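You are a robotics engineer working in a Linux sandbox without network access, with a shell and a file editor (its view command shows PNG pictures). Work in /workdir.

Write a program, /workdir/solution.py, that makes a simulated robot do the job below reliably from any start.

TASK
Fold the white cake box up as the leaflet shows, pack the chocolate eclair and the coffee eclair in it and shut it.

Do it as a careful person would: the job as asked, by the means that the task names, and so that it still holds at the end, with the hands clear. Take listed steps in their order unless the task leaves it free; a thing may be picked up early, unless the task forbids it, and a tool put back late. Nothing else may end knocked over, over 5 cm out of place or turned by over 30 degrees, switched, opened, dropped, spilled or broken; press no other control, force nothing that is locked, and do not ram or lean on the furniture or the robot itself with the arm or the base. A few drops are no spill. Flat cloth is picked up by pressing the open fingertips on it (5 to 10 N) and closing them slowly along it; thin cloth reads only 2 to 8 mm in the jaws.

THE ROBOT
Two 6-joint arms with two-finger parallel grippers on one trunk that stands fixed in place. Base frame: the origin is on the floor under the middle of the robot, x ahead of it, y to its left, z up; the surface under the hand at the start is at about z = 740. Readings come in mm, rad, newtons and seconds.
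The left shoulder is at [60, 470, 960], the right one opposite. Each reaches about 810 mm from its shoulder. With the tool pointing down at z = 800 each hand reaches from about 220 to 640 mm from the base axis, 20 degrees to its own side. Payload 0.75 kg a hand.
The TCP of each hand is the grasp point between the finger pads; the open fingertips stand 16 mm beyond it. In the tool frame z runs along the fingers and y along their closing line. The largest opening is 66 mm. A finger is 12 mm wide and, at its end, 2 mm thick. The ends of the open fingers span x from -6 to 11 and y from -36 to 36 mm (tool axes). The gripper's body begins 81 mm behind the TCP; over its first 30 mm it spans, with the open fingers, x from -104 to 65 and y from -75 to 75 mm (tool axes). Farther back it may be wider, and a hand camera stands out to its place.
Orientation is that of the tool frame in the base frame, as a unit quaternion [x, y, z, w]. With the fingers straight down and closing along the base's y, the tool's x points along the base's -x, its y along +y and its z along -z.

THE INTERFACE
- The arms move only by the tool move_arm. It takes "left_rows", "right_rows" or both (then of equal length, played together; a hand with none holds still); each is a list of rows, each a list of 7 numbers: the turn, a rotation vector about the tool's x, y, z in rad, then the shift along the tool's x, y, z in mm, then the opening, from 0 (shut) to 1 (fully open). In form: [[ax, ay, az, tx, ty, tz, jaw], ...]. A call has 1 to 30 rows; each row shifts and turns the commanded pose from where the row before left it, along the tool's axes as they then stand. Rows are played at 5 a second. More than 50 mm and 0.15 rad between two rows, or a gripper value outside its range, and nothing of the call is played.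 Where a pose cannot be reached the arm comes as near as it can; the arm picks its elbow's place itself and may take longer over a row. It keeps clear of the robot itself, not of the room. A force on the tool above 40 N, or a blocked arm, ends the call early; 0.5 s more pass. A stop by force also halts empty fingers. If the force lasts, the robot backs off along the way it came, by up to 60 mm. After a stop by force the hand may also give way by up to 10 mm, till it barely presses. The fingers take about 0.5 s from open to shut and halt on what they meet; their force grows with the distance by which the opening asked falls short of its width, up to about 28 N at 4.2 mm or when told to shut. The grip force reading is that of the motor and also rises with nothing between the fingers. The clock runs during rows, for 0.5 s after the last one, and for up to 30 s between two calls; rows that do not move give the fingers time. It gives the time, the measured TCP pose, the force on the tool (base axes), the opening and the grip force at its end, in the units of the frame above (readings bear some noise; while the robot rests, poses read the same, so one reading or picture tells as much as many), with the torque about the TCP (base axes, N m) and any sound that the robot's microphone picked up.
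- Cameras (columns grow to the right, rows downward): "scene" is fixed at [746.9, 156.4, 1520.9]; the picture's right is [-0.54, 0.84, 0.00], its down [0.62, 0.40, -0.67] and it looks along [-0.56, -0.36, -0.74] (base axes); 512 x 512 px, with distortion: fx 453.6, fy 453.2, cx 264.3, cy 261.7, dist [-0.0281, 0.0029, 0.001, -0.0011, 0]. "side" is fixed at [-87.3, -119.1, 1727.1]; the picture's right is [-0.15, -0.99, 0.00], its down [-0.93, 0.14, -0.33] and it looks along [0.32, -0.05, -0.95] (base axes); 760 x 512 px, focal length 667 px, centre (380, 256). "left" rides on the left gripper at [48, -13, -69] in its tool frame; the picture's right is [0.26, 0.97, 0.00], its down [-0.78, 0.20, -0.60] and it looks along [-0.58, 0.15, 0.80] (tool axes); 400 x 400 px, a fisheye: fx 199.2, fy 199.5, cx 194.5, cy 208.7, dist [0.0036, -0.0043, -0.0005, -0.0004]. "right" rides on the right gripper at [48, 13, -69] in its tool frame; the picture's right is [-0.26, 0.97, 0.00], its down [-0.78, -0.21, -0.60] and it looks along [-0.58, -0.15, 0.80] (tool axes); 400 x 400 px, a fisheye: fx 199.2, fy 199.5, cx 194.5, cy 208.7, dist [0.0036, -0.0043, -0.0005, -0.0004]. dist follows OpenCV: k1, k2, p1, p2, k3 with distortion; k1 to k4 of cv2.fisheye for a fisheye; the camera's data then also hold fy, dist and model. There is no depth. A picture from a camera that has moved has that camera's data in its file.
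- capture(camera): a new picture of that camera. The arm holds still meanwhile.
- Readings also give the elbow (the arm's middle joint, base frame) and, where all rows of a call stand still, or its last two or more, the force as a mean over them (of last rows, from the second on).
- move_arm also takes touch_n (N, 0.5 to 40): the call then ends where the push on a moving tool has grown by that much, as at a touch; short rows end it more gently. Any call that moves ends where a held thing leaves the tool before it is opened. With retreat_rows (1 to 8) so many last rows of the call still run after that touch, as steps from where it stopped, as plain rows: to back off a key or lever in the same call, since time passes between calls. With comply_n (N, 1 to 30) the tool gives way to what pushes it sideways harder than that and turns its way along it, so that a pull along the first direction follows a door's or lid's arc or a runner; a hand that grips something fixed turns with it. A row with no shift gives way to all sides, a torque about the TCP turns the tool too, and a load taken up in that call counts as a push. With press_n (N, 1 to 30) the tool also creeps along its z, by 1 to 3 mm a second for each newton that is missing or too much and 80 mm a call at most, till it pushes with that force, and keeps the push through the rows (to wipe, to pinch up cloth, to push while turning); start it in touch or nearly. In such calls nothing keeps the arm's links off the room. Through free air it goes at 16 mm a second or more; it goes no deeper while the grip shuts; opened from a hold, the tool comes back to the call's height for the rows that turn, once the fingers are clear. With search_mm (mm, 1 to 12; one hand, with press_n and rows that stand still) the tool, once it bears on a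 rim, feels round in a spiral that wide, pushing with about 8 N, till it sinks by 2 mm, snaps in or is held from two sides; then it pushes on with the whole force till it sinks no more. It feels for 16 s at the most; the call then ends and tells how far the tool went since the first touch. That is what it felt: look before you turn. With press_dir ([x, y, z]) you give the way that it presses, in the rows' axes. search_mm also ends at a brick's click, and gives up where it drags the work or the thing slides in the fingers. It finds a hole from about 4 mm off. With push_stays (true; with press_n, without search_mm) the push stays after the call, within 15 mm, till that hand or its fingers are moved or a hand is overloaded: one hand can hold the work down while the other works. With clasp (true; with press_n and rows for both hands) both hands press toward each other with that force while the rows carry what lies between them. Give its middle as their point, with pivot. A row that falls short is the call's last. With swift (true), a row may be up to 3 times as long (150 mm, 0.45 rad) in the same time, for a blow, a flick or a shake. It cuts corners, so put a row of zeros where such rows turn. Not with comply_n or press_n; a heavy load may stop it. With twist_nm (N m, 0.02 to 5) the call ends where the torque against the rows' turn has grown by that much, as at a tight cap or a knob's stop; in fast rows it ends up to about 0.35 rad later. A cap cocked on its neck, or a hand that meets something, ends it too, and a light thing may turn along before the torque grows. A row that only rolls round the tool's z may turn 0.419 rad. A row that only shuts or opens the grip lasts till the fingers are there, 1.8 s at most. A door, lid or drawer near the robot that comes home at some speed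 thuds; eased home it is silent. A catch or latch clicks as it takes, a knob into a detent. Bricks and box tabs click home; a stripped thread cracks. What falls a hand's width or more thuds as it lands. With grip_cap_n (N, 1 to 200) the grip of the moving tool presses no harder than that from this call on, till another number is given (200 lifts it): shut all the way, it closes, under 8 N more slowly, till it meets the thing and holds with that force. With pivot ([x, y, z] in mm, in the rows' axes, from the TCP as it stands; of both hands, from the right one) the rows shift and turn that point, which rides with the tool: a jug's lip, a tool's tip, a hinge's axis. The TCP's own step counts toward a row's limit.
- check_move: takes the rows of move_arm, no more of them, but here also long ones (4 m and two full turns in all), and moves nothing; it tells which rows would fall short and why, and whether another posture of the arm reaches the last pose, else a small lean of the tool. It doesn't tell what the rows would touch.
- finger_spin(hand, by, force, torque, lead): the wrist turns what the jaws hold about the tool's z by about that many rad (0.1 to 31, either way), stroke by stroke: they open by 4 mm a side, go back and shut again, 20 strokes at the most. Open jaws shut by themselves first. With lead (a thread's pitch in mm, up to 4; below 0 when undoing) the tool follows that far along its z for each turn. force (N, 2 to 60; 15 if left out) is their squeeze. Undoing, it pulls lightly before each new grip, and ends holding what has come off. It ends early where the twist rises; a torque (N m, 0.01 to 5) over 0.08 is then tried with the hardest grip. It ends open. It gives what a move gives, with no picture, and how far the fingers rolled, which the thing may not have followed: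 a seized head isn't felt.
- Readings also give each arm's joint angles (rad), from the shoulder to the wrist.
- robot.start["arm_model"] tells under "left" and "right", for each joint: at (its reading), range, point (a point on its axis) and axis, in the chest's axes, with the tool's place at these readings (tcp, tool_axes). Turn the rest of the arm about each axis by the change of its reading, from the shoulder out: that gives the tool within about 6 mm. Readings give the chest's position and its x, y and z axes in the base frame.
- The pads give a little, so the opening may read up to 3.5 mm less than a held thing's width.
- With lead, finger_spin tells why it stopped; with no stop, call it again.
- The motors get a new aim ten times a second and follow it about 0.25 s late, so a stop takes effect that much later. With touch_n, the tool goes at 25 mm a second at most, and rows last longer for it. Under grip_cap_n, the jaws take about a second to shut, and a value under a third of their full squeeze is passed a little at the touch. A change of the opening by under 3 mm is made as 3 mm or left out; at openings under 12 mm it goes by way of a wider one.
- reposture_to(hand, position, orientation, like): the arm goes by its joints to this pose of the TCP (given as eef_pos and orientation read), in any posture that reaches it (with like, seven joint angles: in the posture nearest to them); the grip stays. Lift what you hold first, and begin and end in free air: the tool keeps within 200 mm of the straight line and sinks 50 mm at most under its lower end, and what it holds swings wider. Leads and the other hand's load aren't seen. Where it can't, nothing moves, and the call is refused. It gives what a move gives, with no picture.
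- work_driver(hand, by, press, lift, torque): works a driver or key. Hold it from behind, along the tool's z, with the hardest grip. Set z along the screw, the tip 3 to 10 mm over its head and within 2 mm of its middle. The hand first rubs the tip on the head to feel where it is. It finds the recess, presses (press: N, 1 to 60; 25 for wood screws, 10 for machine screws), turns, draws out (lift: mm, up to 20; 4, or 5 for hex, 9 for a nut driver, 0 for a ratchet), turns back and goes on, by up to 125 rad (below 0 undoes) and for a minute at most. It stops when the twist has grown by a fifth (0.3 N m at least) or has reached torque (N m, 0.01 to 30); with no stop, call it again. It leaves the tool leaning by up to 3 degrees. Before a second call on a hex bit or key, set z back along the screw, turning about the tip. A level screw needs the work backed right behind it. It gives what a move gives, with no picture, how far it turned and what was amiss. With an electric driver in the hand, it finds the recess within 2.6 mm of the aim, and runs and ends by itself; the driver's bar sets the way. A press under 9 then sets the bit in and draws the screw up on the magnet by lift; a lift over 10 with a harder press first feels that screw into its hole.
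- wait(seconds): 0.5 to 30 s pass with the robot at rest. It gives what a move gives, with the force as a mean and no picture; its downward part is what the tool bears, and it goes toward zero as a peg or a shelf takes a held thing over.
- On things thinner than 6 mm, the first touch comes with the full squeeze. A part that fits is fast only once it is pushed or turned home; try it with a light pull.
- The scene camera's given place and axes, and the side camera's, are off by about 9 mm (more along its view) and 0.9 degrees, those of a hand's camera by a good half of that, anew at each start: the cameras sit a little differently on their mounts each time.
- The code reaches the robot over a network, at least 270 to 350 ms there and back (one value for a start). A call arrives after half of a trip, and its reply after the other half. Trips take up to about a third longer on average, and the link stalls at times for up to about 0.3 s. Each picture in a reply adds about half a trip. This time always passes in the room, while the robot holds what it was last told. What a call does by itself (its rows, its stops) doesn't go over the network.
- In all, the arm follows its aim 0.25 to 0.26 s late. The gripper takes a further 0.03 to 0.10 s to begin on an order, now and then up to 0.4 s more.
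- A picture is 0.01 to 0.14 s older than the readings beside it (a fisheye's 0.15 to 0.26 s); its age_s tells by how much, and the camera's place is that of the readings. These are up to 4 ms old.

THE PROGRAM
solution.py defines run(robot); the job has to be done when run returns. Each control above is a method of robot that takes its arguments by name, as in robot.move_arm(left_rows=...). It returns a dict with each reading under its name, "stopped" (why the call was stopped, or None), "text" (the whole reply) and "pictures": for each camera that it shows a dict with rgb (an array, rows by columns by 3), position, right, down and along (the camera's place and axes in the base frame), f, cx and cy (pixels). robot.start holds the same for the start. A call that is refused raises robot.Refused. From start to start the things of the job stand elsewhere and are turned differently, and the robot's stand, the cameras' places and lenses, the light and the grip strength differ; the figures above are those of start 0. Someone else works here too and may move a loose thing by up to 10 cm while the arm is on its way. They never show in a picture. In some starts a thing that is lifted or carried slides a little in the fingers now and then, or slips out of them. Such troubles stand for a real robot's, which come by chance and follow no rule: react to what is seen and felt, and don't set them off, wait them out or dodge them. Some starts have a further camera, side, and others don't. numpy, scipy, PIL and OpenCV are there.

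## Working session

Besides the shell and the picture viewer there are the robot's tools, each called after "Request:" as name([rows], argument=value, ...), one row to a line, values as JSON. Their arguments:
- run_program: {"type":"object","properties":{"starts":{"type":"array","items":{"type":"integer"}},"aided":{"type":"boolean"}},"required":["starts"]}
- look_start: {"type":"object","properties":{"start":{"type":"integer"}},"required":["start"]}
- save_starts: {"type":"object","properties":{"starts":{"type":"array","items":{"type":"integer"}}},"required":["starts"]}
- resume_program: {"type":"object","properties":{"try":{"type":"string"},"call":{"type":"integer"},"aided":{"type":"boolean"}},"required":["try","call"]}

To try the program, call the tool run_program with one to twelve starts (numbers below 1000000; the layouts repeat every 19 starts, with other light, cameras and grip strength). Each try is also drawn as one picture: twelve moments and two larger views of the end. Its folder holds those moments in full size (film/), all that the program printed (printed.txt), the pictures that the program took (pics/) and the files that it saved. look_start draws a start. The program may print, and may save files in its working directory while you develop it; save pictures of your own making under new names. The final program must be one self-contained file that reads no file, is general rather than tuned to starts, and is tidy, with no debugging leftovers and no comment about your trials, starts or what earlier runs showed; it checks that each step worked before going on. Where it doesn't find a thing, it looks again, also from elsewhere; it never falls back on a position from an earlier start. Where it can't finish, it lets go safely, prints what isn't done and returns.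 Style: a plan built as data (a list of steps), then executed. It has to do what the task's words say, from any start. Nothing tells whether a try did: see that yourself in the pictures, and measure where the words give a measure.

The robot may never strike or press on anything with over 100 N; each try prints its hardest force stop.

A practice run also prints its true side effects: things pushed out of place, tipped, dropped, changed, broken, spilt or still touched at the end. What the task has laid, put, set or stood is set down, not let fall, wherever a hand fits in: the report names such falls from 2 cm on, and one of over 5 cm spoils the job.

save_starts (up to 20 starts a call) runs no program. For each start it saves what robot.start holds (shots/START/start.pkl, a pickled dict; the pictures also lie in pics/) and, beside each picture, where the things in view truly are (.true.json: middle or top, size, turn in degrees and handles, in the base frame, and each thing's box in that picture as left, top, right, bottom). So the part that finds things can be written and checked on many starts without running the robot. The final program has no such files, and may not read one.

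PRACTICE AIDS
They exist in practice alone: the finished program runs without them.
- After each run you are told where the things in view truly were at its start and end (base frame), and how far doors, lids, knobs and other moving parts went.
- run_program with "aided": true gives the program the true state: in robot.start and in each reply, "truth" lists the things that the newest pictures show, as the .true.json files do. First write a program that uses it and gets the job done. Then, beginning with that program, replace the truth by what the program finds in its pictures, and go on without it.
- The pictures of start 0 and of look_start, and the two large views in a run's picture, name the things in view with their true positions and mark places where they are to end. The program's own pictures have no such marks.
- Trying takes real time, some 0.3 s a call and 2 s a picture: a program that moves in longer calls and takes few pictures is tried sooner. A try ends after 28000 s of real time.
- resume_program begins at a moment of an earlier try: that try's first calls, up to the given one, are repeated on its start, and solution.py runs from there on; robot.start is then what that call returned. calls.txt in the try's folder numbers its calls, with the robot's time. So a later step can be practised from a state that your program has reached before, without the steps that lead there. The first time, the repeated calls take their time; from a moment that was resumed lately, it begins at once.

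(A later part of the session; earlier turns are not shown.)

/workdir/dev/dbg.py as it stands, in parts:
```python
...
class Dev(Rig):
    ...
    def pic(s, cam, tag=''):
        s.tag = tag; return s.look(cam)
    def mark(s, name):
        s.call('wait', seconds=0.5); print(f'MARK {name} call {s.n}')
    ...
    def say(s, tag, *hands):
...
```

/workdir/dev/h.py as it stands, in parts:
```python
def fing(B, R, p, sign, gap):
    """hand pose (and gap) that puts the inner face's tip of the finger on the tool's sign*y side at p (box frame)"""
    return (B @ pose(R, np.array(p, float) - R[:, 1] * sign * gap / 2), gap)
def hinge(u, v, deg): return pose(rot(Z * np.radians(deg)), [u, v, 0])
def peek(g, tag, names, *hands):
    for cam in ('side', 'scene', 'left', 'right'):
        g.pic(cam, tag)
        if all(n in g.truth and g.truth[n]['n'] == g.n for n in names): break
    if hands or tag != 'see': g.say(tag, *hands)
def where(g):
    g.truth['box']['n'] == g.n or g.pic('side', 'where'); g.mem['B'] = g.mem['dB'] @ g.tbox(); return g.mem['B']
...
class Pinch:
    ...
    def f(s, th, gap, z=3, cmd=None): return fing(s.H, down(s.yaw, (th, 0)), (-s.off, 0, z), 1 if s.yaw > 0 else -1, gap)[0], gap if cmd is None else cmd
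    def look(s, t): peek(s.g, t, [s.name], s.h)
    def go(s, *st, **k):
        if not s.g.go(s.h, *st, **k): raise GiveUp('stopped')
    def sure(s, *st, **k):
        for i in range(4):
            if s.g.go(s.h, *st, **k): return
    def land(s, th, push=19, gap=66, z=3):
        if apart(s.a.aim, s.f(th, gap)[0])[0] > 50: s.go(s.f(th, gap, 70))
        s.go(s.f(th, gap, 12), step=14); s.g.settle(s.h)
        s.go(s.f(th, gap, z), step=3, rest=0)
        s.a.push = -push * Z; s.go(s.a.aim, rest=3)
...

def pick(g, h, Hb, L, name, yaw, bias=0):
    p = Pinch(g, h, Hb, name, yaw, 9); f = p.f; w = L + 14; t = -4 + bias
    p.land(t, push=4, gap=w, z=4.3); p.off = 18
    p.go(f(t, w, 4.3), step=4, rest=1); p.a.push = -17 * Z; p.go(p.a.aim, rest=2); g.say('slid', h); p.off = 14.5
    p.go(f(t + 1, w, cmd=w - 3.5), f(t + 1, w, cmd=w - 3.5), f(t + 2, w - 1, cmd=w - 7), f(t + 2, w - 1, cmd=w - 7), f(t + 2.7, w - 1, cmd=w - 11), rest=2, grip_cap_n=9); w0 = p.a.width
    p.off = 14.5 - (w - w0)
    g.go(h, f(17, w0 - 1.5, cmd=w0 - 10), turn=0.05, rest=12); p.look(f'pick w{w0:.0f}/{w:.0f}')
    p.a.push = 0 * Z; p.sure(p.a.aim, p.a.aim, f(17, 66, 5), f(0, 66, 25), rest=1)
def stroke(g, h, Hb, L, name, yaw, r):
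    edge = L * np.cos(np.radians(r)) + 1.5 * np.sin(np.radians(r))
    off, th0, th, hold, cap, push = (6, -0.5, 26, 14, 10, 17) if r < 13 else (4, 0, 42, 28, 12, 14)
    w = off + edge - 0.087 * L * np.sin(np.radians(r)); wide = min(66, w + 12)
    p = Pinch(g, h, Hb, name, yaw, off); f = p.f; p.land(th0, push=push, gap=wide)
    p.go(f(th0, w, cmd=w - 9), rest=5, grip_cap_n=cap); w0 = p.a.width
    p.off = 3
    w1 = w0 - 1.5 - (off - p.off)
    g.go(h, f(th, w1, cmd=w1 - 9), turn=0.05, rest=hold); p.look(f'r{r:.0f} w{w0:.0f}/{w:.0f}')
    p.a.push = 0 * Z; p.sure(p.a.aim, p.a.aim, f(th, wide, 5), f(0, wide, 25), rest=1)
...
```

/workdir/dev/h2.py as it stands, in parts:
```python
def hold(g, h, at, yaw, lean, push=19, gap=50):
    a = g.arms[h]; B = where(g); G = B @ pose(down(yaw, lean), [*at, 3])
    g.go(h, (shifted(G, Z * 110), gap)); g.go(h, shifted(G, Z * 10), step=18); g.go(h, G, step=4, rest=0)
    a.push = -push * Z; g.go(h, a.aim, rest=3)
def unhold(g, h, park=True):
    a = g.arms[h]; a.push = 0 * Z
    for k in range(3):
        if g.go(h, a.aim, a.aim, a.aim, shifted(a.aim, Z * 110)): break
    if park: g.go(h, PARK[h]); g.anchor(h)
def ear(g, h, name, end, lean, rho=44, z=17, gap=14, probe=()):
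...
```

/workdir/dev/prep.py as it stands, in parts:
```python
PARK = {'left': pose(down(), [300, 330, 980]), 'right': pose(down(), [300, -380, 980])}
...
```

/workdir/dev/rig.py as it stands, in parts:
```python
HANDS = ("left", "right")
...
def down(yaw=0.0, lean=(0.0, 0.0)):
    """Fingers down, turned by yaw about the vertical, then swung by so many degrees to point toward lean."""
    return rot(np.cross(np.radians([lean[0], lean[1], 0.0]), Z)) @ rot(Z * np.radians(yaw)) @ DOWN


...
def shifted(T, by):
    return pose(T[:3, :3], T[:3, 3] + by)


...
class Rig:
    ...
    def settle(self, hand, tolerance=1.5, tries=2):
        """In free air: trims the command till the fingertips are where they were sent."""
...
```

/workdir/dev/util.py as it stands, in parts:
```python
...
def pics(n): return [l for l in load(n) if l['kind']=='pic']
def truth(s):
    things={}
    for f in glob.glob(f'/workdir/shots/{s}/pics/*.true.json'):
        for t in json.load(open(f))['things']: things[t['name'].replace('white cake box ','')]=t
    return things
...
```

```bash
cd /workdir/dev && cat kin.py cam.py calib.py util.py mk.py mont.py; ls ../runs ../runs/031_start2
```

```text
import numpy as np
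import cv2
from scipy.spatial.transform import Rotation, Slerp

TABLE = 740.0
SHOULDER = {"left": np.array([60.0, 470.0, 960.0]), "right": np.array([60.0, -470.0, 960.0])}
MIRROR = {"left": np.array([-1, 1, 1, -1, 1, -1.0]), "right": np.ones(6)}
Q_LOW = np.array([-3.054, -1.815, 0.035, -3.054, -1.833, -3.054])
Q_HIGH = np.array([3.054, 1.222, 3.107, 3.054, 2.199, 3.054])
X, Y, Z = np.eye(3)


def rot(vector):
    return cv2.Rodrigues(np.asarray(vector, float))[0]


def rotvec(matrix):
    return Rotation.from_matrix(matrix).as_rotvec()


def pose(R=np.eye(3), p=(0, 0, 0)):
    T = np.eye(4)
    T[:3, :3], T[:3, 3] = R, p
    return T


def inv(T):
    return pose(T[:3, :3].T, -T[:3, :3].T @ T[:3, 3])


def apply(T, points):
    return np.asarray(points, float) @ T[:3, :3].T + T[:3, 3]


def unit(v):
    v = np.asarray(v, float)
    return v / np.linalg.norm(v)


FLANGE = rot(Y * np.pi / 2)


def chain(hand, q):
    """Tool pose, and the points and axes of the six joints."""
    q = np.asarray(q) * MIRROR[hand]
    R1 = rot(Z * q[0])
    R2 = R1 @ rot(Y * q[1])
    R3 = R2 @ rot(Y * (q[2] - np.pi / 2))
    R4 = R3 @ rot(X * q[3])
    R5 = R4 @ rot(Y * q[4])
    R6 = R5 @ rot(X * q[5])
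    shoulder = SHOULDER[hand]
    elbow = shoulder + R2 @ [60, 0, 300]
    wrist = elbow + R3 @ [300, 0, 0]
    points = np.array([shoulder, shoulder, elbow, wrist, wrist, wrist])
    axes = np.array([Z, R1[:, 1], R1[:, 1], R3[:, 0], R4[:, 1], R5[:, 0]]) * MIRROR[hand][:, None]
    return pose(R6 @ FLANGE, wrist + R5 @ [199.7, 0, 0]), points, axes


def forward(hand, q):
    return chain(hand, q)[0]


def jacobian(hand, q):
    T, points, axes = chain(hand, q)
    return np.vstack([np.cross(axes, T[:3, 3] - points).T, axes.T])


def inverse(hand, T):
    """Elbow-up joint angles for a tool pose, or None where it is out of reach."""
    w = T[:3, 3] - 199.7 * T[:3, 2] - SHOULDER[hand]
    yaw = np.arctan2(w[1], w[0])
    r = np.hypot(w[0], w[1])
    d = np.hypot(r, w[2])
    upper, bend = np.hypot(60, 300), np.arctan2(60, 300)
    if d > upper + 299.5:
        return None
    lift = np.arccos((upper ** 2 + d ** 2 - 300 ** 2) / (2 * upper * d))
    knee = np.arccos((upper ** 2 + 300 ** 2 - d ** 2) / (2 * upper * 300))
    q2 = np.pi / 2 - np.arctan2(w[2], r) - lift - bend
    q3 = np.pi - knee + bend
    M = (rot(Z * yaw) @ rot(Y * (q2 + q3 - np.pi / 2))).T @ T[:3, :3] @ FLANGE.T
    q = np.array([yaw, q2, q3, np.arctan2(M[1, 0], -M[2, 0]), np.arccos(np.clip(M[0, 0], -1, 1)),
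                  np.arctan2(M[0, 1], M[0, 2])]) * MIRROR[hand]
    return q if np.all(q > Q_LOW) and np.all(q < Q_HIGH) else None


def camera_pose(picture):
    R = np.array([picture["right"], picture["down"], picture["along"]], float).T
    u, _, vt = np.linalg.svd(R)
    return pose(u @ vt, picture["position"])


def project(picture, points):
    """Pixels of points given in the camera's own frame."""
    x, y, z = np.moveaxis(np.asarray(points, float), -1, 0)
    k = picture.get("dist", np.zeros(5))
    if picture.get("model") == "fisheye":
        r = np.maximum(np.hypot(x, y), 1e-9)
        t = np.arctan2(r, z)
        t2 = np.minimum(t, 1.5) ** 2
        s = t * (1 + t2 * (k[0] + t2 * (k[1] + t2 * (k[2] + t2 * k[3])))) / r
        a, b = x * s, y * s
    else:
        z = np.maximum(z, 1e-3)
        x, y = np.clip(x / z, -1.5, 1.5), np.clip(y / z, -1.5, 1.5)
        r2 = x * x + y * y
        s = 1 + r2 * (k[0] + r2 * (k[1] + r2 * k[4]))
        a = x * s + 2 * k[2] * x * y + k[3] * (r2 + 2 * x * x)
        b = y * s + k[2] * (r2 + 2 * y * y) + 2 * k[3] * x * y
    return np.stack([picture["cx"] + picture["f"] * a, picture["cy"] + picture.get("fy", picture["f"]) * b], -1)


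def rays(picture, pixels):
    """Unit rays in the camera's own frame."""
    pixels = np.asarray(pixels, float).reshape(-1, 1, 2)
    K = np.array([[picture["f"], 0, picture["cx"]], [0, picture.get("fy", picture["f"]), picture["cy"]], [0, 0, 1]])
    k = np.asarray(picture.get("dist", np.zeros(5)), float)
    if picture.get("model") == "fisheye":
        flat = cv2.fisheye.undistortPoints(pixels, K, k)
    else:
        flat = cv2.undistortPoints(pixels, K, k)
    d = np.column_stack([flat.reshape(-1, 2), np.ones(len(flat))])
    return d / np.linalg.norm(d, axis=1, keepdims=True)


OUTLINE = [[(0, 188.5), (27, 188.5)], [(29, 192), (61, 192)], [(63, 188.5), (76.3, 188.5), (79, 142)],
           [(84.5, 142), (118, 142), (129, 122), (129, 83.3)], [(130.5, 83.3), (130.5, -83.3)],
           [(129, -83.3), (129, -119), (118, -139.5), (84.5, -139.5)],
           [(77, -142), (87, -146), (97, -156), (108, -171), (117, -187), (117, -277), (77, -292)],
           [(72, -299), (60, -339), (0, -339)], [(27, 77), (63, 77)], [(63, 82), (27, 82)]]


def outline_samples(step=4.0):
    """Points on the flat blank's rim, with the outward direction at each."""
    points, outward = [], []
    for line in OUTLINE:
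        for a, b in zip(np.array(line, float), np.array(line[1:], float)):
            length = np.linalg.norm(b - a)
            d = (b - a) / length
            count = max(1, int((length - 3) / step))
            for t in 1.5 + (np.arange(count) + 0.5) / count * (length - 3):
                for sign in (1, -1):
                    points.append([sign * (a + d * t)[0], (a + d * t)[1], BOARD])
                    outward.append([-sign * d[1], d[0], 0])
    return np.array(points), np.array(outward)


RIM, RIM_OUT = outline_samples()


def twist(x):
    return pose(rot(x[:3]), x[3:])


def untwist(T):
    return np.r_[rotvec(T[:3, :3]), T[:3, 3]]


def sample(image, pixels):
    return cv2.remap(image, pixels[..., 0].astype("f4"), pixels[..., 1].astype("f4"), cv2.INTER_LINEAR)


def edge_normals(picture, T, points, along, outward):
    """Pixels of edge points, and the picture's unit normals there, pointing outward."""
    px = project(picture, apply(T, points))
    t = project(picture, apply(T, points + along)) - px
    n = t[:, ::-1] * [1, -1] / np.maximum(np.linalg.norm(t, axis=1, keepdims=True), 1e-9)
    side = ((project(picture, apply(T, points + outward)) - px) * n).sum(1)
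    return px, n * np.where(side < 0, -1, 1)[:, None]


def in_view(picture, T, points, px):
    height, width = picture["rgb"].shape[:2]
    ok = (apply(T, points)[:, 2] > 10) & (px.min(1) > 3) & (px[:, 0] < width - 4) & (px[:, 1] < height - 4)
    if picture.get("model") == "fisheye":
        ok &= np.hypot(px[:, 0] - picture["cx"], px[:, 1] - picture["cy"]) < 205
    return ok


def best_step(strength, offsets):
    """Place and height of each row's peak, to a fraction of a sample."""
    k = np.clip(strength.argmax(1), 1, strength.shape[1] - 2)
    a, b, c = (strength[np.arange(len(k)), k + d] for d in (-1, 0, 1))
    shift = np.clip(0.5 * (a - c) / np.minimum(a - 2 * b + c, -1e-6), -1, 1)
    return offsets[k] + shift * (offsets[1] - offsets[0]), b


def solve(residuals, x, steps, rounds=4):
    """Gauss-Newton with difference quotients; returns the estimate and its information matrix."""
    for _ in range(rounds):
        r = residuals(x)
        J = np.column_stack([(residuals(x + np.eye(len(x))[i] * steps[i]) - r) / steps[i] for i in range(len(x))])
        H = J.T @ J
        x = x - np.linalg.solve(H + 1e-9 * np.eye(len(x)), J.T @ r)
    return x, H


POSE_STEPS = np.array([1e-4] * 3 + [1e-2] * 3)


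def fit_blank(picture, T, reaches=(20, 12, 6, 3, 2), spread=(0.08, 20)):
    """Refines T (box frame to camera frame) on the flat blank's rim.

    Returns T, the information on a twist in the camera's frame, and the number of rim points that fit."""
    rgb = cv2.GaussianBlur(picture["rgb"].astype("f4"), (0, 0), 0.7)
    blue, red = np.log(rgb[..., 2] + 10), np.ascontiguousarray(rgb[..., 0])
    x, sigma = np.zeros(6), np.repeat(spread, 3)
    for reach in reaches:
        now = twist(x) @ T
        px, n = edge_normals(picture, now, RIM, np.cross(Z, RIM_OUT), RIM_OUT)
        s = np.arange(-reach - 2, reach + 2.1, 0.5)
        grid = px[:, None] + n[:, None] * s[None, :, None]
        b, r = sample(blue, grid), sample(red, grid)
        white = (np.minimum(r[:, :-4], r[:, 4:]) > 45) & (b[:, :-4] > np.log(r[:, :-4] + 10) - 0.4)
        strength = np.minimum(b[:, :-4] - b[:, 4:], 0.8) * white * np.exp(-0.5 * (s[2:-2] / reach) ** 2)
        offset, height = best_step(strength, s[2:-2])
        found = (height > 0.1) & in_view(picture, now, RIM, px)
        target = px + n * offset[:, None]
        miss = lambda x: ((project(picture, apply(twist(x) @ T, RIM)) - target) * n).sum(1)
        for _ in range(4):
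            weight = found / (1 + (miss(x) / max(0.6, reach / 4)) ** 2) / max(1.0, reach / 3)
            x, H = solve(lambda x: np.r_[miss(x) * weight, x / sigma], x, POSE_STEPS, 1)
    return twist(x) @ T, H, int((found & (np.abs(miss(x)) < 1.2)).sum())


MOUNT = {"left": pose(rot(np.radians([-31.2, -23.98, 72.42])), [48, -12.7, -70]),
         "right": pose(rot(np.radians([-25.7, -33.38, 100.82])), [48, 12.7, -70])}
MOUNT_SPREAD = np.array([0.005, 0.005, 0.006, 3.5, 3.5, 7.0])
TIP = pose(p=[4.0, 0, 16])


def finger_edges(width):
    """Points on the fingers' silhouette near their tips (tool frame), with the edge's way and its outside."""
    rows = []
    for sign in (1, -1):
        flip, gap = np.array([1, sign, 1]), width / 2 + 0.2
        for t in np.linspace(0.2, 0.8, 5):
            rows.append(flip * np.array([[8.85 - 9.65 * t, gap, 16], [1, 0, 0], [0, -1, 0.3]]))
        for t in np.linspace(4, 44, 11):
            rows.append(flip * np.array([[-0.8 - 0.36 * t, gap + 0.1 * t, 16 - t], [-0.36, 0.1, -1], [-0.3, -1, 0]]))
        for t in np.linspace(3, 30, 10):
            rows.append(flip * np.array([[8.85 + 0.206 * t, gap + 2.15 + 0.417 * t, 16 - t],
                                         [0.206, 0.417, -1], [1, 0.3, 0.5]]))
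    return np.moveaxis(np.array(rows), 1, 0)


def fit_mount(hand, shots):
    """The camera's seat on the hand as the fingers' outline tells it: a twist and its information."""
    grey = [cv2.GaussianBlur(picture["rgb"].max(2).astype("f4"), (0, 0), 0.6) for picture, _ in shots]
    edges = [finger_edges(width) for _, width in shots]

    def look(x, reach):
        T, found = inv(MOUNT[hand] @ twist(x)), []
        for (picture, _), image, edge in zip(shots, grey, edges):
            px, n = edge_normals(picture, T, *edge)
            s = np.arange(-reach - 1.5, reach + 1.6, 0.25)
            v = sample(image, px[:, None] + n[:, None] * s[None, :, None])
            offset, height = best_step((v[:, 12:] - v[:, :-12]) * (v[:, :-12] < 100), s[6:-6])
            found.append((px + n * offset[:, None], n, height > 40))
        return found

    def miss(x, found):
        T = inv(MOUNT[hand] @ twist(x))
        return np.concatenate([((project(shot[0], apply(T, edge[0])) - target) * n).sum(1) * ok
                               for shot, edge, (target, n, ok) in zip(shots, edges, found)])

    x = np.zeros(6)
    for reach in (24, 14, 8, 4, 2, 2):
        found = look(x, reach)
        for _ in range(4):
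            weight = 1 / (1 + (miss(x, found) / max(0.6, reach / 3)) ** 2) / max(1.0, reach / 3) / len(shots) ** 0.5
            x, H = solve(lambda x: np.r_[miss(x, found) * weight * 1.5, x / MOUNT_SPREAD], x, POSE_STEPS, 1)
    return x, H


OFFSET_SPREAD = np.radians([1.2, 1.2, 1.5, 2.5, 2.5, 2.5])
JOINT_NOISE = np.radians([0.1, 0.12, 0.15, 0.2, 0.2, 0.25])


def root(H):
    values, vectors = np.linalg.eigh(H)
    return (vectors * np.sqrt(np.maximum(values, 0))).T


def flat_pose(x):
    return pose(rot(Z * x[2]), [x[0], x[1], TABLE])


def flat_coordinates(T):
    return np.array([T[0, 3], T[1, 3], np.arctan2(T[1, 0], T[0, 0])])


def calibrate(mounts, views, places):
    """Joint offsets and camera seats of both arms and the blank's places, from the views of the flat blank.

    mounts: hand -> (twist, information); views: (hand, joint angles, T, information, index of the place)."""
    hands = list(mounts)
    terms = []
    for hand, q, T, H, place in views:
        C = forward(hand, q) @ MOUNT[hand]
        G = np.column_stack([untwist(inv(forward(hand, q + e * 1e-4) @ MOUNT[hand]) @ C) / 1e-4 for e in np.eye(6)])
        covariance = np.linalg.inv(H) * 2 + (G * JOINT_NOISE ** 2) @ G.T
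        terms.append((12 * hands.index(hand), hand, q, inv(T), root(np.linalg.inv(covariance)), place))
    first = 12 * len(hands)
    start = np.concatenate([np.r_[np.zeros(6), mounts[h][0]] for h in hands] + [flat_coordinates(B) for B in places])
    seats = [root(mounts[h][1]) for h in hands]

    def residuals(x):
        out = [(x[first:] - start[first:]) / np.tile([15, 15, 0.05], len(places))]
        for i, seat in enumerate(seats):
            out += [x[12 * i:12 * i + 6] / OFFSET_SPREAD, seat @ (x - start)[12 * i + 6:12 * i + 12]]
        for i, hand, q, seen, weight, place in terms:
            C = forward(hand, q + x[i:i + 6]) @ MOUNT[hand] @ twist(x[i + 6:i + 12])
            r = weight @ untwist(inv(C) @ flat_pose(x[first + 3 * place:]) @ seen)
            out.append(r / (1 + r @ r / 25) ** 0.25)
        return np.concatenate(out)

    steps = np.concatenate([np.r_[[1e-4] * 6, POSE_STEPS]] * len(hands) + [[1e-2, 1e-2, 1e-4]] * len(places))
    x, _ = solve(residuals, start, steps, 5)
    arms = {h: (x[12 * i:12 * i + 6], MOUNT[h] @ twist(x[12 * i + 6:12 * i + 12])) for i, h in enumerate(hands)}
    return arms, [flat_pose(x[first + 3 * i:]) for i in range(len(places))]
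import pickle,glob,json,sys
exec(open('/workdir/dev/kin.py').read()); exec(open('/workdir/dev/cam.py').read())
np.set_printoptions(suppress=True,linewidth=200,precision=2)
def rundir(n):
    a=str(n).split('.'); return sorted(glob.glob(f'/workdir/runs/{int(a[0]):03d}_'+(f'start{a[1]}' if len(a)>1 else '*')))[0]
def load(n):
    run=rundir(n)
    return pickle.load(open(run+'/log.pkl','rb'))
def pics(n): return [l for l in load(n) if l['kind']=='pic']
def truth(s):
    things={}
    for f in glob.glob(f'/workdir/shots/{s}/pics/*.true.json'):
        for t in json.load(open(f))['things']: things[t['name'].replace('white cake box ','')]=t
    return things
def start(s): return pickle.load(open(f'/workdir/shots/{s}/start.pkl','rb'))
def boxpose(t):
    b=t['white cake box']; c=np.array(b['centre'],float); a=np.radians(b['yaw']+180)
    return pose(rot(Z*a),[c[0],c[1],740])
def rectify(p,T,u0,u1,v0,v1,s=2,z=3):
    # T: box -> camera ; image rows: u decreasing, cols: v decreasing
    U,V=np.meshgrid(np.arange(u1,u0,-1/s),np.arange(v1,v0,-1/s),indexing='ij')
    px=project(p,apply(T,np.stack([U,V,U*0+z],-1))).astype('f4')
    return cv2.remap(p['rgb'][:,:,::-1].copy(),px[...,0],px[...,1],cv2.INTER_CUBIC)
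exec(open('/workdir/dev/model.py').read()); exec(open('/workdir/dev/calib.py').read())
def draw(p,T,P,good=None,S=2):
    im=cv2.resize(p['rgb'][:,:,::-1],None,fx=S,fy=S,interpolation=cv2.INTER_CUBIC)
    for i,q in enumerate(project(p,apply(T,P))):
        cv2.circle(im,tuple(((q+.5)*S-.5).round().astype(int)),1,(0,200,0) if good is None or good[i] else (0,0,255),-1)
    return im
# usage: mk.py exp.py [run call]
import sys,pickle,glob,base64,os
D='/workdir/dev/'
parts=[p for p in 'kin cam model calib rig see'.split() if os.path.exists(D+p+'.py')]
src=''.join(open(D+p+'.py').read() for p in parts)
state=''
if len(sys.argv)>2:
    a=sys.argv[2].split('.'); run=sorted(glob.glob(f'/workdir/runs/{int(a[0]):03d}_'+(f'start{a[1]}' if len(a)>1 else '*')))[0]
    e=[l for l in pickle.load(open(run+'/log.pkl','rb')) if l['n']==int(sys.argv[3])][0]
    state=base64.b64encode(pickle.dumps({k:e[k] for k in('arms','truth','n','mem')})).decode(); print(run)
open('/workdir/solution.py','w').write(src+f'\nSTATE={state!r}\n'+open(D+'dbg.py').read()+''.join(open(D+f).read() for f in sys.argv[1].split(',')))
import sys,pickle,glob,cv2,numpy as np
# usage: mont.py run [sel] [cols] [size]
a=sys.argv[1].split('.'); run=sorted(glob.glob(f'/workdir/runs/{int(a[0]):03d}_'+(f'start{a[1]}' if len(a)>1 else '*')))[0]
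L=[l for l in pickle.load(open(run+'/log.pkl','rb')) if l['kind']=='pic']
sel=sys.argv[2] if len(sys.argv)>2 else ':'
idx=list(range(len(L)))
idx=eval(f'idx[{sel}]') if ':' in sel else [int(i) for i in sel.split(',')]
cols=int(sys.argv[3]) if len(sys.argv)>3 else 4
S=int(sys.argv[4]) if len(sys.argv)>4 else 400
ims=[]
for i in idx:
    l=L[i]; im=l['pic']['rgb'][:,:,::-1].copy()
    if im.shape[1]>im.shape[0]:
        m=(im.shape[1]-im.shape[0])//2; im=im[:,m:m+im.shape[0]]
    im=cv2.resize(im,(S,S),interpolation=cv2.INTER_CUBIC if S>im.shape[0] else cv2.INTER_AREA)
    cv2.putText(im,f"{i} {l['cam']} {l['tag']}",(3,14),0,0.45,(0,255,0),1); ims.append(im)
while len(ims)%cols: ims.append(ims[0]*0)
cv2.imwrite('/workdir/v/m.png',np.vstack([np.hstack(ims[i:i+cols]) for i in range(0,len(ims),cols)]))
print(len(L))
../runs:
002_start0
003_start7
004_start12
005_start12
006_start1
006_start6
007_start13
008_start13
009_start13
010_start13
011_start13
012_start13
013_start13
014_start13
015_start13
016_start13
017_start13
018_start13
019_start13
020_start2
021_start2
022_start2
023_start2
024_start2
025_start2
026_start2
027_start2
028_start2
029_start2
030_start2
031_start2

../runs/031_start2:
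calls.txt
film
film.png
log.pkl
pics
printed.txt
solution.py
```

View /workdir/start0/pics/000_scene.png

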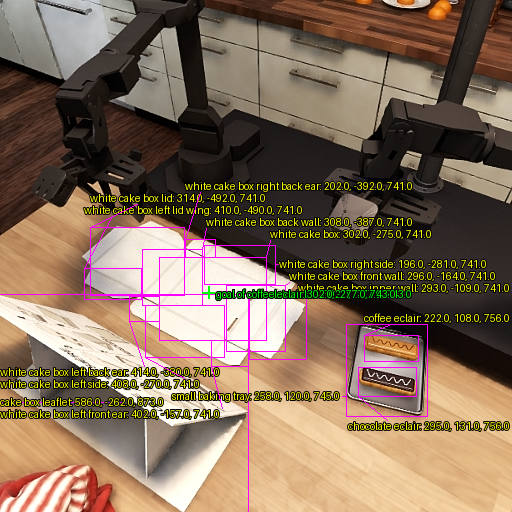

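```bash
cd /workdir && cat > dev/e8.py <<'E'
def main(g):
    hold(g, 'right', (0, -30), 90, (0, 15)); g.mark('held')
    ear(g, 'left', 'far front ear', 132, (12, -32), gap=25, probe=(48, 90))
    g.mark('ffe')
    ear(g, 'left', 'near front ear', 132, (0, -30), gap=25, probe=(48, 90))
    g.go('left', PARK['left']); unhold(g, 'right'); peek(g, 'end', ['x']); g.mark('front ears')
E
python3 dev/mk.py prep.py,h.py,h2.py,e8.py 31 197
```

```text
/workdir/runs/031_start2
```

Request:
resume_program(try="031_start2", call=197, aided=true)

```text
start 2: the program ran to its end; ended at 570 s after 43 calls; force stops 0; side effects: none; picture: runs/032_start2/film.png
truly, at the start (base frame, mm): white cake box middle [349.0, -236.0, 741.0], turned -177.0 degrees; chocolate eclair middle [478.0, 201.0, 756.0], turned -105.0 degrees; white cake box inside top [349.0, -238.0, 743.0], turned -177.0 degrees; coffee eclair middle [458.0, 127.0, 756.0], turned -105.0 degrees; white cake box left side middle [455.0, -230.0, 741.0], turned to 0.0 degrees (shut 90.0, open 0.0); white cake box left back ear middle [461.0, -341.0, 741.0], turned to 0.0 degrees (shut 90.0, open 0.0); white cake box back wall middle [355.0, -347.0, 741.0], turned to -0.0 degrees (shut 90.0, open 0.0); white cake box left front ear middle [448.0, -118.0, 741.0], turned to -0.0 degrees (shut 90.0, open 0.0); cake box leaflet middle [674.0, -267.0, 873.0], turned -89.0 degrees; white cake box front wall middle [343.0, -125.0, 741.0], turned to -0.0 degrees (shut 90.0, open 0.0); small baking tray middle [468.0, 164.0, 745.0], turned -105.0 degrees; white cake box right side middle [243.0, -242.0, 741.0], turned to 0.0 degrees (shut 90.0, open 0.0); white cake box left lid wing middle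 [457.0, -451.0, 741.0], turned to 0.0 degrees (shut 90.0, open 0.0); white cake box wall top middle [341.0, -97.0, 741.0], turned to -0.0 degrees (shut 90.0, open 0.0); white cake box right back ear middle [249.0, -352.0, 741.0], turned to 0.0 degrees (shut 90.0, open 0.0); white cake box lid middle [361.0, -453.0, 741.0], turned to 0.0 degrees (shut 90.0, open 0.0)
truly, at the end (base frame, mm): white cake box middle [375.0, -208.0, 741.0], turned -173.0 degrees; chocolate eclair middle [478.0, 201.0, 756.0], turned -105.0 degrees; white cake box inside top [375.0, -210.0, 743.0], turned -173.0 degrees; coffee eclair middle [458.0, 127.0, 756.0], turned -105.0 degrees; white cake box right back ear middle [325.0, -303.0, 771.0], turned to 78.4 degrees (shut 90.0, open 0.0); white cake box right lid wing middle [305.0, -438.0, 742.0], turned to 0.1 degrees (shut 90.0, open 0.0); white cake box lid middle [400.0, -424.0, 742.0], turned to -0.1 degrees (shut 90.0, open 0.0); white cake box back wall middle [387.0, -319.0, 742.0], turned to 0.1 degrees (shut 90.0, open 0.0); white cake box left back ear middle [441.0, -290.0, 768.0], turned to 78.0 degrees (shut 90.0, open 0.0); white cake box right side middle [288.0, -218.0, 766.0], turned to 76.9 degrees (shut 90.0, open 0.0); white cake box lid flap middle [411.0, -525.0, 741.0], turned to 0.0 degrees (shut 90.0, open 0.0); white cake box left lid wing middle [495.0, -416.0, 742.0], turned to 0.2 degrees (shut 90.0, open 0.0); white cake box left side middle [458.0, -198.0, 766.0], turned to 84.9 degrees (shut 90.0, open 0.0); small baking tray middle [468.0, 164.0, 745.0], turned -105.0 degrees; white cake box right front ear middle [304.0, -122.0, 772.0], turned to 68.6 degrees (shut 90.0, open 0.0); white cake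 box left front ear middle [420.0, -111.0, 768.0], turned to 74.6 degrees (shut 90.0, open 0.0)
truly, parts that move: white cake box left side turns from 90 (shut) to 0 (open) degrees: 0 at the start, 0 to 87.4 on the way, 84.9 at the end; white cake box left back ear turns from 90 (shut) to 0 (open) degrees: 0 at the start, -1 to 132.2 on the way, 78 at the end; white cake box back wall turns from 90 (shut) to 0 (open) degrees: -0 at the start, -0 to 0.2 on the way, 0.1 at the end; white cake box left front ear turns from 90 (shut) to 0 (open) degrees: -0 at the start, -1 to 127.1 on the way, 74.6 at the end; white cake box front wall turns from 90 (shut) to 0 (open) degrees: -0 at the start, -0 to 0.1 on the way, 0 at the end; white cake box right side turns from 90 (shut) to 0 (open) degrees: 0 at the start, 0 to 82.9 on the way, 76.9 at the end; white cake box left lid wing turns from 90 (shut) to 0 (open) degrees: 0 at the start, 0 to 0.2 on the way, 0.2 at the end; white cake box wall top turns from 90 (shut) to 0 (open) degrees: -0 at the start, -0 to -0 on the way, -0 at the end
MARK held call 203
[209] far front ear 48: l 49,110,20 e 6,4,-1 w26.1 g1 F -7,16,4 r -1,-30,2 e -1,-0,-1 w50.8 g0 F 1,-2,24 | far back ear=78 far front ear=36 far side=83 near back ear=78 near front ear=-1 near side=78 | 376,-208,741 6
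[211] far front ear 90: l 41,76,22 e 3,2,-1 w26.1 g1 F -9,18,5 r -1,-30,2 e -1,-0,-1 w50.8 g0 F 1,-1,25 | far front ear=85 | 376,-208,741 6
[214] far front ear 132: l 59,48,23 e 2,1,-1 w26.1 g0 F -7,13,3 r -1,-30,2 e -1,0,-1 w50.8 g0 F -1,-1,26 | far front ear=127 far side=78 | 376,-208,741 6
[217] rest: | far front ear=75 far side=85 | 375,-207,741 7
MARK ffe call 218
[223] near front ear 48: l -45,107,21 e -2,1,-0 w25.8 g0 F -6,14,5 r 0,-31,3 e 0,1,-0 w50.8 g0 F -2,-1,23 | near front ear=44 near side=82 | 375,-207,741 7
[225] near front ear 90: l -38,75,22 e 2,1,-1 w25.5 g1 F -5,16,5 r 0,-31,3 e 0,1,-0 w50.8 g0 F -2,-1,22 | near front ear=86 | 375,-207,741 7
[228] near front ear 132: l -44,50,22 e 14,3,0 w25.5 g0 F -2,13,4 r 0,-31,3 e 0,1,-0 w50.8 g0 F -1,-0,23 | near front ear=118 near side=77 | 375,-208,741 7
[231] rest: | near front ear=69 | 375,-208,741 7
[239] end: |  | 375,-208,741 7
MARK front ears call 240
```

```bash
cd /workdir && python3 dev/mont.py 32 -4: 2 500
```

```text
13
```

View /workdir/v/m.png

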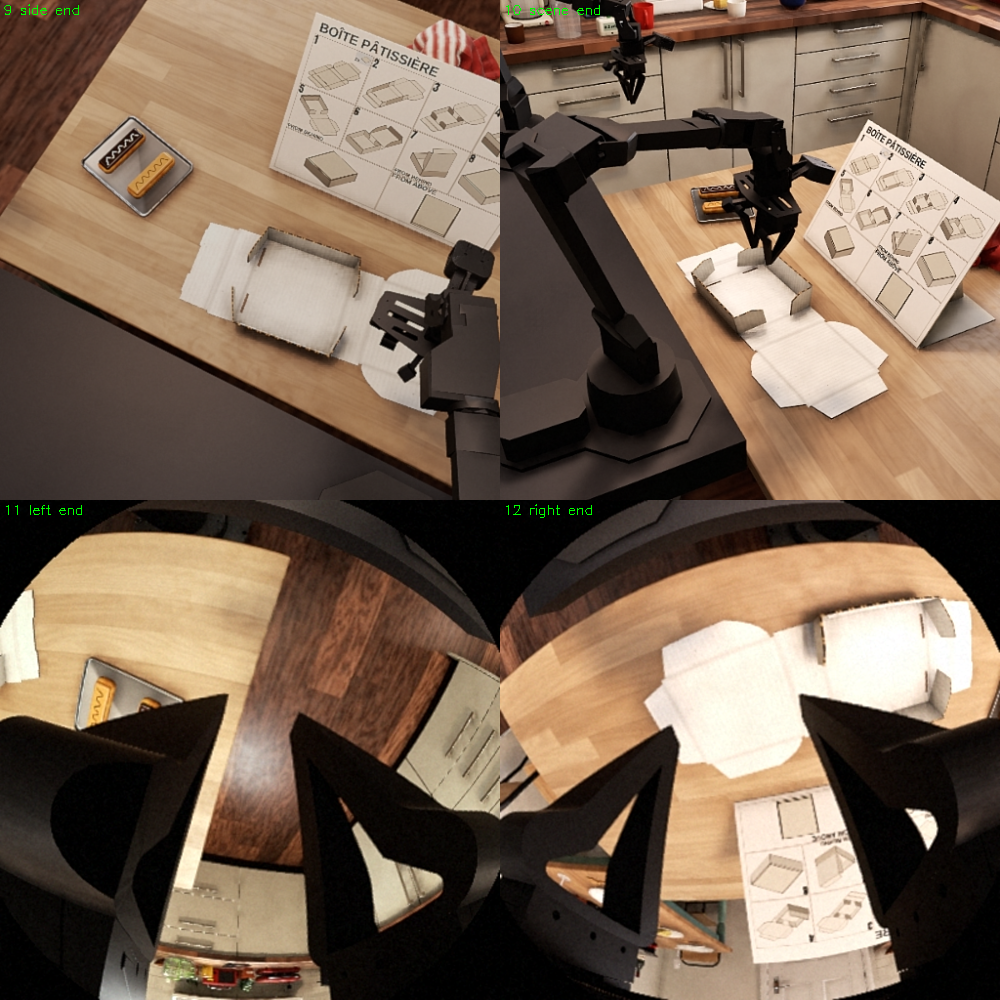

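```bash
cd /workdir && cat > dev/e9.py <<'E'
def main(g):
    hold(g, 'right', (0, -10), -90, (0, 25), push=20); g.mark('held')
    B = where(g); h = 'left'; a = g.arms[h]; u = -15; N = ['front', 'inner']
    def L(v, z, t, gap=0, lu=0, cmd=None):
        return fing(B, down(0, (lu, -t)), (u, v, z), 1, gap)[0], gap if cmd is None else cmd
    g.go(h, L(205, 80, 30)); g.go(h, L(203, 10, 30), step=14); g.settle(h)
    g.go(h, L(200, 1, 30), step=3, rest=0); a.push = -4 * Z; g.go(h, a.aim, rest=2); g.say('landed', *HANDS)
    g.go(h, L(184, 1, 30), step=3, rest=2); peek(g, 'edge', N, *HANDS)
    a.push = 0 * Z
    g.go(h, L(182, 5, 30), L(178, 15, 32), step=3, rest=2); peek(g, 'lift', N, *HANDS)
    for v, z, t in [(160, 28, 36), (135, 36, 40), (110, 42, 40), (90, 42, 40)]:
        g.go(h, L(v, z, t), step=2.5, rest=2); peek(g, f'{v}', N, *HANDS)
    g.mark('front up')
E
python3 dev/mk.py prep.py,h.py,h2.py,e9.py 32 240
```

```text
/workdir/runs/032_start2
```

Request:
resume_program(try="032_start2", call=240, aided=true)

```text
start 2: the program ran to its end; ended at 615 s after 24 calls; force stops 0; side effects: cake box is still touched; picture: runs/033_start2/film.png
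truly, at the start (base frame, mm): white cake box middle [349.0, -236.0, 741.0], turned -177.0 degrees; chocolate eclair middle [478.0, 201.0, 756.0], turned -105.0 degrees; white cake box inside top [349.0, -238.0, 743.0], turned -177.0 degrees; coffee eclair middle [458.0, 127.0, 756.0], turned -105.0 degrees; white cake box left side middle [455.0, -230.0, 741.0], turned to 0.0 degrees (shut 90.0, open 0.0); white cake box left back ear middle [461.0, -341.0, 741.0], turned to 0.0 degrees (shut 90.0, open 0.0); white cake box back wall middle [355.0, -347.0, 741.0], turned to -0.0 degrees (shut 90.0, open 0.0); white cake box left front ear middle [448.0, -118.0, 741.0], turned to -0.0 degrees (shut 90.0, open 0.0); cake box leaflet middle [674.0, -267.0, 873.0], turned -89.0 degrees; white cake box front wall middle [343.0, -125.0, 741.0], turned to -0.0 degrees (shut 90.0, open 0.0); small baking tray middle [468.0, 164.0, 745.0], turned -105.0 degrees; white cake box right side middle [243.0, -242.0, 741.0], turned to 0.0 degrees (shut 90.0, open 0.0); white cake box left lid wing middle [457.0, -451.0, 741.0], turned to 0.0 degrees (shut 90.0, open 0.0); white cake box wall top middle [341.0, -97.0, 741.0], turned to -0.0 degrees (shut 90.0, open 0.0); white cake box right back ear middle [249.0, -352.0, 741.0], turned to 0.0 degrees (shut 90.0, open 0.0); white cake box lid middle [361.0, -453.0, 741.0], turned to 0.0 degrees (shut 90.0, open 0.0)
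truly, at the end (base frame, mm): white cake box middle [375.0, -207.0, 741.0], turned -173.0 degrees; chocolate eclair middle [478.0, 201.0, 756.0], turned -105.0 degrees; white cake box inside top [376.0, -209.0, 743.0], turned -173.0 degrees; coffee eclair middle [458.0, 127.0, 756.0], turned -105.0 degrees; white cake box front wall middle [363.0, -97.0, 742.0], turned to 0.0 degrees (shut 90.0, open 0.0); white cake box right front ear middle [305.0, -121.0, 772.0], turned to 68.6 degrees (shut 90.0, open 0.0); white cake box wall top middle [360.0, -69.0, 742.0], turned to -0.0 degrees (shut 90.0, open 0.0); white cake box left front ear middle [420.0, -111.0, 768.0], turned to 74.6 degrees (shut 90.0, open 0.0); white cake box inner wall middle [357.0, -42.0, 742.0], turned to -0.0 degrees (shut 90.0, open 0.0); white cake box right side middle [289.0, -217.0, 765.0], turned to 76.9 degrees (shut 90.0, open 0.0); white cake box left side middle [459.0, -198.0, 766.0], turned to 84.9 degrees (shut 90.0, open 0.0); white cake box right back ear middle [325.0, -302.0, 771.0], turned to 78.4 degrees (shut 90.0, open 0.0); white cake box left back ear middle [442.0, -289.0, 768.0], turned to 77.9 degrees (shut 90.0, open 0.0); white cake box back wall middle [388.0, -318.0, 741.0], turned to 0.1 degrees (shut 90.0, open 0.0); white cake box lid middle [400.0, -423.0, 742.0], turned to -0.1 degrees (shut 90.0, open 0.0); white cake box right lid wing middle [305.0, -437.0, 742.0], turned to 0.0 degrees (shut 90.0, open 0.0)
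truly, parts that move: white cake box left side turns from 90 (shut) to 0 (open) degrees: 0 at the start, 0 to 85 on the way, 84.9 at the end; white cake box left back ear turns from 90 (shut) to 0 (open) degrees: 0 at the start, 0 to 78 on the way, 77.9 at the end; white cake box back wall turns from 90 (shut) to 0 (open) degrees: -0 at the start, -0 to 0.2 on the way, 0.1 at the end; white cake box left front ear turns from 90 (shut) to 0 (open) degrees: -0 at the start, -0.9 to 127.1 on the way, 74.6 at the end; white cake box front wall turns from 90 (shut) to 0 (open) degrees: -0 at the start, -0 to 0.1 on the way, 0 at the end; white cake box right side turns from 90 (shut) to 0 (open) degrees: 0 at the start, 0 to 81.7 on the way, 76.9 at the end; white cake box left lid wing turns from 90 (shut) to 0 (open) degrees: 0 at the start, 0 to 0.2 on the way, 0.2 at the end; white cake box wall top turns from 90 (shut) to 0 (open) degrees: -0 at the start, -0 to -0 on the way, -0 at the end
MARK held call 246
[251] landed: l -15,202,-2 e -0,2,-3 w0.0 g25 F -6,10,7 r -0,-9,5 e -0,1,2 w51.0 g0 F -6,-4,26 | far back ear=78 far front ear=75 far side=85 near back ear=78 near front ear=69 near side=77 | 375,-208,741 7
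[253] edge: l -11,190,-2 e 4,6,-3 w0.0 g24 F -5,14,10 r -0,-9,4 e -0,1,1 w51.0 g0 F -5,-5,27 |  | 375,-208,741 7
[255] lift: l -15,178,14 e -0,0,-1 w0.0 g25 F 6,-11,-10 r -0,-9,4 e -0,1,1 w51.0 g0 F -5,-3,27 |  | 375,-207,741 7
[257] 160: l -14,160,28 e 1,0,0 w0.0 g25 F -1,2,-2 r -0,-9,4 e -0,1,1 w51.0 g0 F -5,-4,26 |  | 375,-207,741 7
[259] 135: l -14,136,36 e 1,1,-0 w0.0 g25 F -3,10,5 r -0,-9,4 e -0,1,1 w51.0 g0 F -4,-3,27 |  | 375,-207,741 7
[261] 110: l -14,111,42 e 1,1,-0 w0.0 g24 F -5,11,5 r -1,-9,4 e -1,1,1 w51.0 g0 F -5,-3,26 |  | 375,-207,741 7
[263] 90: l -14,91,42 e 1,1,0 w0.0 g25 F -5,10,5 r -1,-9,4 e -1,1,1 w51.0 g0 F -4,-3,25 |  | 375,-207,741 7
MARK front up call 264
```

```bash
cd /workdir && python3 - <<'E'
exec(open('dev/util.py').read())
for l in pics(33): print(l['n'],l['cam'],l['tag'])
E
python3 dev/mont.py 33 0,1 2 600
```

```text
241 side where
253 side edge
255 side lift
257 side 160
259 side 135
261 side 110
263 side 90
7
```

```bash
cd /workdir && cat > dev/e9.py <<'E'
def main(g):
    B = where(g); h = 'left'; a = g.arms[h]; u = -15; N = ['front', 'inner']
    def L(v, z, t, gap=0, lu=0, cmd=None):
        return fing(B, down(0, (lu, -t)), (u, v, z), 1, gap)[0], gap if cmd is None else cmd
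    g.go(h, L(205, 80, 25)); g.go(h, L(203, 10, 25), step=14); g.settle(h)
    g.go(h, L(200, 1, 25), step=3, rest=0); a.push = -4 * Z; g.go(h, a.aim, rest=2); g.say('landed', *HANDS)
    g.go(h, L(186, 1, 25), step=3, rest=2); a.push = B[:3, :3] @ [0, -7, -4]; g.go(h, a.aim, rest=3); g.pic('left'); peek(g, 'edge', N, *HANDS)
    a.push = B[:3, :3] @ [0, -7, 0]
    g.go(h, L(186, 5, 25), step=1, rest=2); g.pic('left'); peek(g, 'lift', N, *HANDS)
    a.push = 0 * Z
    g.go(h, L(178, 15, 32), step=3, rest=2); peek(g, 'lift', N, *HANDS)
    if g.truth['front']['now'] < 2: return
    for v, z, t in [(160, 28, 36), (135, 36, 40), (110, 42, 40), (90, 42, 40)]:
        g.go(h, L(v, z, t), step=2.5, rest=2); peek(g, f'{v}', N, *HANDS)
    g.mark('front up')
E
python3 dev/mk.py prep.py,h.py,h2.py,e9.py 33 246
```

```text
/workdir/runs/033_start2
```

Request:
resume_program(try="033_start2", call=246, aided=true)

```text
start 2: the program ran to its end; ended at 620 s after 24 calls; force stops 0; side effects: cake box is still touched; picture: runs/034_start2/film.png
truly, at the start (base frame, mm): white cake box middle [349.0, -236.0, 741.0], turned -177.0 degrees; chocolate eclair middle [478.0, 201.0, 756.0], turned -105.0 degrees; white cake box inside top [349.0, -238.0, 743.0], turned -177.0 degrees; coffee eclair middle [458.0, 127.0, 756.0], turned -105.0 degrees; white cake box left side middle [455.0, -230.0, 741.0], turned to 0.0 degrees (shut 90.0, open 0.0); white cake box left back ear middle [461.0, -341.0, 741.0], turned to 0.0 degrees (shut 90.0, open 0.0); white cake box back wall middle [355.0, -347.0, 741.0], turned to -0.0 degrees (shut 90.0, open 0.0); white cake box left front ear middle [448.0, -118.0, 741.0], turned to -0.0 degrees (shut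 90.0, open 0.0); cake box leaflet middle [674.0, -267.0, 873.0], turned -89.0 degrees; white cake box front wall middle [343.0, -125.0, 741.0], turned to -0.0 degrees (shut 90.0, open 0.0); small baking tray middle [468.0, 164.0, 745.0], turned -105.0 degrees; white cake box right side middle [243.0, -242.0, 741.0], turned to 0.0 degrees (shut 90.0, open 0.0); white cake box left lid wing middle [457.0, -451.0, 741.0], turned to 0.0 degrees (shut 90.0, open 0.0); white cake box wall top middle [341.0, -97.0, 741.0], turned to -0.0 degrees (shut 90.0, open 0.0); white cake box right back ear middle [249.0, -352.0, 741.0], turned to 0.0 degrees (shut 90.0, open 0.0); white cake box lid middle [361.0, -453.0, 741.0], turned to 0.0 degrees (shut 90.0, open 0.0)
truly, at the end (base frame, mm): white cake box middle [379.0, -212.0, 741.0], turned -175.0 degrees; chocolate eclair middle [478.0, 201.0, 756.0], turned -105.0 degrees; white cake box inside top [380.0, -214.0, 743.0], turned -175.0 degrees; coffee eclair middle [458.0, 127.0, 756.0], turned -105.0 degrees; white cake box right front ear middle [310.0, -124.0, 772.0], turned to 68.5 degrees (shut 90.0, open 0.0); white cake box front wall middle [369.0, -101.0, 742.0], turned to 0.2 degrees (shut 90.0, open 0.0); white cake box wall top middle [367.0, -73.0, 742.0], turned to 0.3 degrees (shut 90.0, open 0.0); white cake box left front ear middle [426.0, -116.0, 768.0], turned to 74.5 degrees (shut 90.0, open 0.0); white cake box inner wall middle [364.0, -46.0, 742.0], turned to 0.3 degrees (shut 90.0, open 0.0); white cake box right side middle [293.0, -220.0, 765.0], turned to 76.9 degrees (shut 90.0, open 0.0); white cake box left side middle [463.0, -204.0, 766.0], turned to 84.9 degrees (shut 90.0, open 0.0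); white cake box right back ear middle [327.0, -306.0, 771.0], turned to 78.4 degrees (shut 90.0, open 0.0); white cake box left back ear middle [444.0, -295.0, 768.0], turned to 77.9 degrees (shut 90.0, open 0.0); white cake box back wall middle [390.0, -323.0, 741.0], turned to 0.2 degrees (shut 90.0, open 0.0); white cake box lid middle [400.0, -428.0, 742.0], turned to -0.2 degrees (shut 90.0, open 0.0); white cake box right lid wing middle [304.0, -440.0, 742.0], turned to 0.0 degrees (shut 90.0, open 0.0)
truly, parts that move: white cake box left side turns from 90 (shut) to 0 (open) degrees: 0 at the start, 0 to 84.9 on the way, 84.9 at the end; white cake box left back ear turns from 90 (shut) to 0 (open) degrees: 0 at the start, 0 to 78 on the way, 77.9 at the end; white cake box back wall turns from 90 (shut) to 0 (open) degrees: -0 at the start, -0 to 0.2 on the way, 0.2 at the end; white cake box left front ear turns from 90 (shut) to 0 (open) degrees: -0 at the start, -0 to 74.6 on the way, 74.5 at the end; white cake box front wall turns from 90 (shut) to 0 (open) degrees: -0 at the start, -0 to 2 on the way, 0.2 at the end; white cake box right side turns from 90 (shut) to 0 (open) degrees: 0 at the start, 0 to 76.9 on the way, 76.9 at the end; white cake box left lid wing turns from 90 (shut) to 0 (open) degrees: 0 at the start, 0 to 0.2 on the way, 0.2 at the end; white cake box wall top turns from 90 (shut) to 0 (open) degrees: -0 at the start, -0 to 1.1 on the way, 0.3 at the end
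[252] landed: l -14,199,-0 e 1,-1,-1 w0.0 g25 F 2,-2,4 r -0,-9,5 e -0,1,2 w51.0 g0 F -6,-5,26 | far back ear=78 far front ear=75 far side=85 near back ear=78 near front ear=69 near side=77 | 375,-208,741 7
[256] edge: l -14,189,-2 e 1,3,-3 w0.0 g25 F -6,15,6 r -0,-9,4 e -0,1,1 w51.0 g0 F -5,-4,26 |  | 375,-208,741 7
[259] lift: l -13,188,-0 e 2,2,-5 w0.0 g25 F 6,-4,-11 r -1,-9,4 e -1,1,1 w51.0 g0 F -5,-5,27 | front=1 | 375,-208,741 7
[261] lift: l -15,188,4 e 0,10,-11 w0.0 g25 F 6,-6,-9 r -1,-9,4 e -1,1,1 w51.0 g0 F -4,-4,27 | front=2 inner=1 top=1 | 375,-208,741 6
[263] 160: l -19,159,24 e -4,-1,-4 w0.0 g25 F 2,-5,-7 r 3,-14,4 e 3,-4,1 w51.0 g0 F -2,-5,27 | front=0 inner=0 near front ear=68 top=0 | 379,-212,741 5
[265] 135: l -15,134,38 e -0,-1,2 w0.0 g25 F -3,7,5 r 3,-14,4 e 3,-4,1 w51.0 g0 F -2,-6,27 |  | 379,-212,741 5
[267] 110: l -13,111,42 e 2,1,0 w0.0 g25 F -7,11,4 r 3,-13,4 e 3,-3,1 w51.0 g0 F -3,-5,26 |  | 379,-212,741 5
[269] 90: l -15,91,42 e 0,1,-0 w0.0 g26 F -6,13,4 r 3,-13,4 e 3,-3,1 w51.0 g0 F -2,-6,27 |  | 379,-212,741 5
MARK front up call 270
```

```bash
cd /workdir && python3 - <<'E'
s=open('dev/h.py').read()
old=s[s.index('def pick('):s.index('def stroke(')]
new='''def pick(g, h, Hb, L, name, yaw, bias=0, th=17, hold=12, cap=9):
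    w = min(L + 14, 65); off = w - L - 5
    p = Pinch(g, h, Hb, name, yaw, off); f = p.f; t = -4 + bias
    p.land(t, push=4, gap=w, z=4.3); p.off = off + 9
    p.go(f(t, w, 4.3), step=4, rest=1); p.a.push = -17 * Z; p.go(p.a.aim, rest=2); g.say('slid', h); p.off = off + 5.5
    p.go(f(t + 1, w, cmd=w - 3.5), f(t + 1, w, cmd=w - 3.5), f(t + 2, w - 1, cmd=w - 7), f(t + 2, w - 1, cmd=w - 7), f(t + 2.7, w - 1, cmd=w - 11), rest=2, grip_cap_n=cap); w0 = p.a.width
    p.off = off + 5.5 - (w - w0)
    g.go(h, f(th, w0 - 1.5, cmd=w0 - 12), turn=0.05, rest=hold); p.look(f'pick w{w0:.0f}/{w:.0f}')
    p.a.push = 0 * Z; p.sure(p.a.aim, p.a.aim, f(th, 66, 5), f(0, 66, 25), rest=1)
'''
open('dev/h.py','w').write(s.replace(old,new))
E
cat > dev/e9.py <<'E'
def main(g):
    Hb = hinge(0, 135.6, 90); N = ['front', 'top', 'inner']
    for k in range(4):
        peek(g, 'state', N); r = g.truth['top']['now'] + g.truth['inner']['now']
        if r > 28: break
        if r < 5: pick(g, 'right', Hb, 53, 'inner', -90, th=30, hold=25, cap=10)
        else: stroke(g, 'right', Hb, 53, 'inner', -90, max(r, 13))
    g.go('right', shifted(g.arms['right'].aim, Z * 70)); g.mark('lifted')
E
python3 dev/mk.py prep.py,h.py,h2.py,e9.py 32 240
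```

```text
/workdir/runs/032_start2
```

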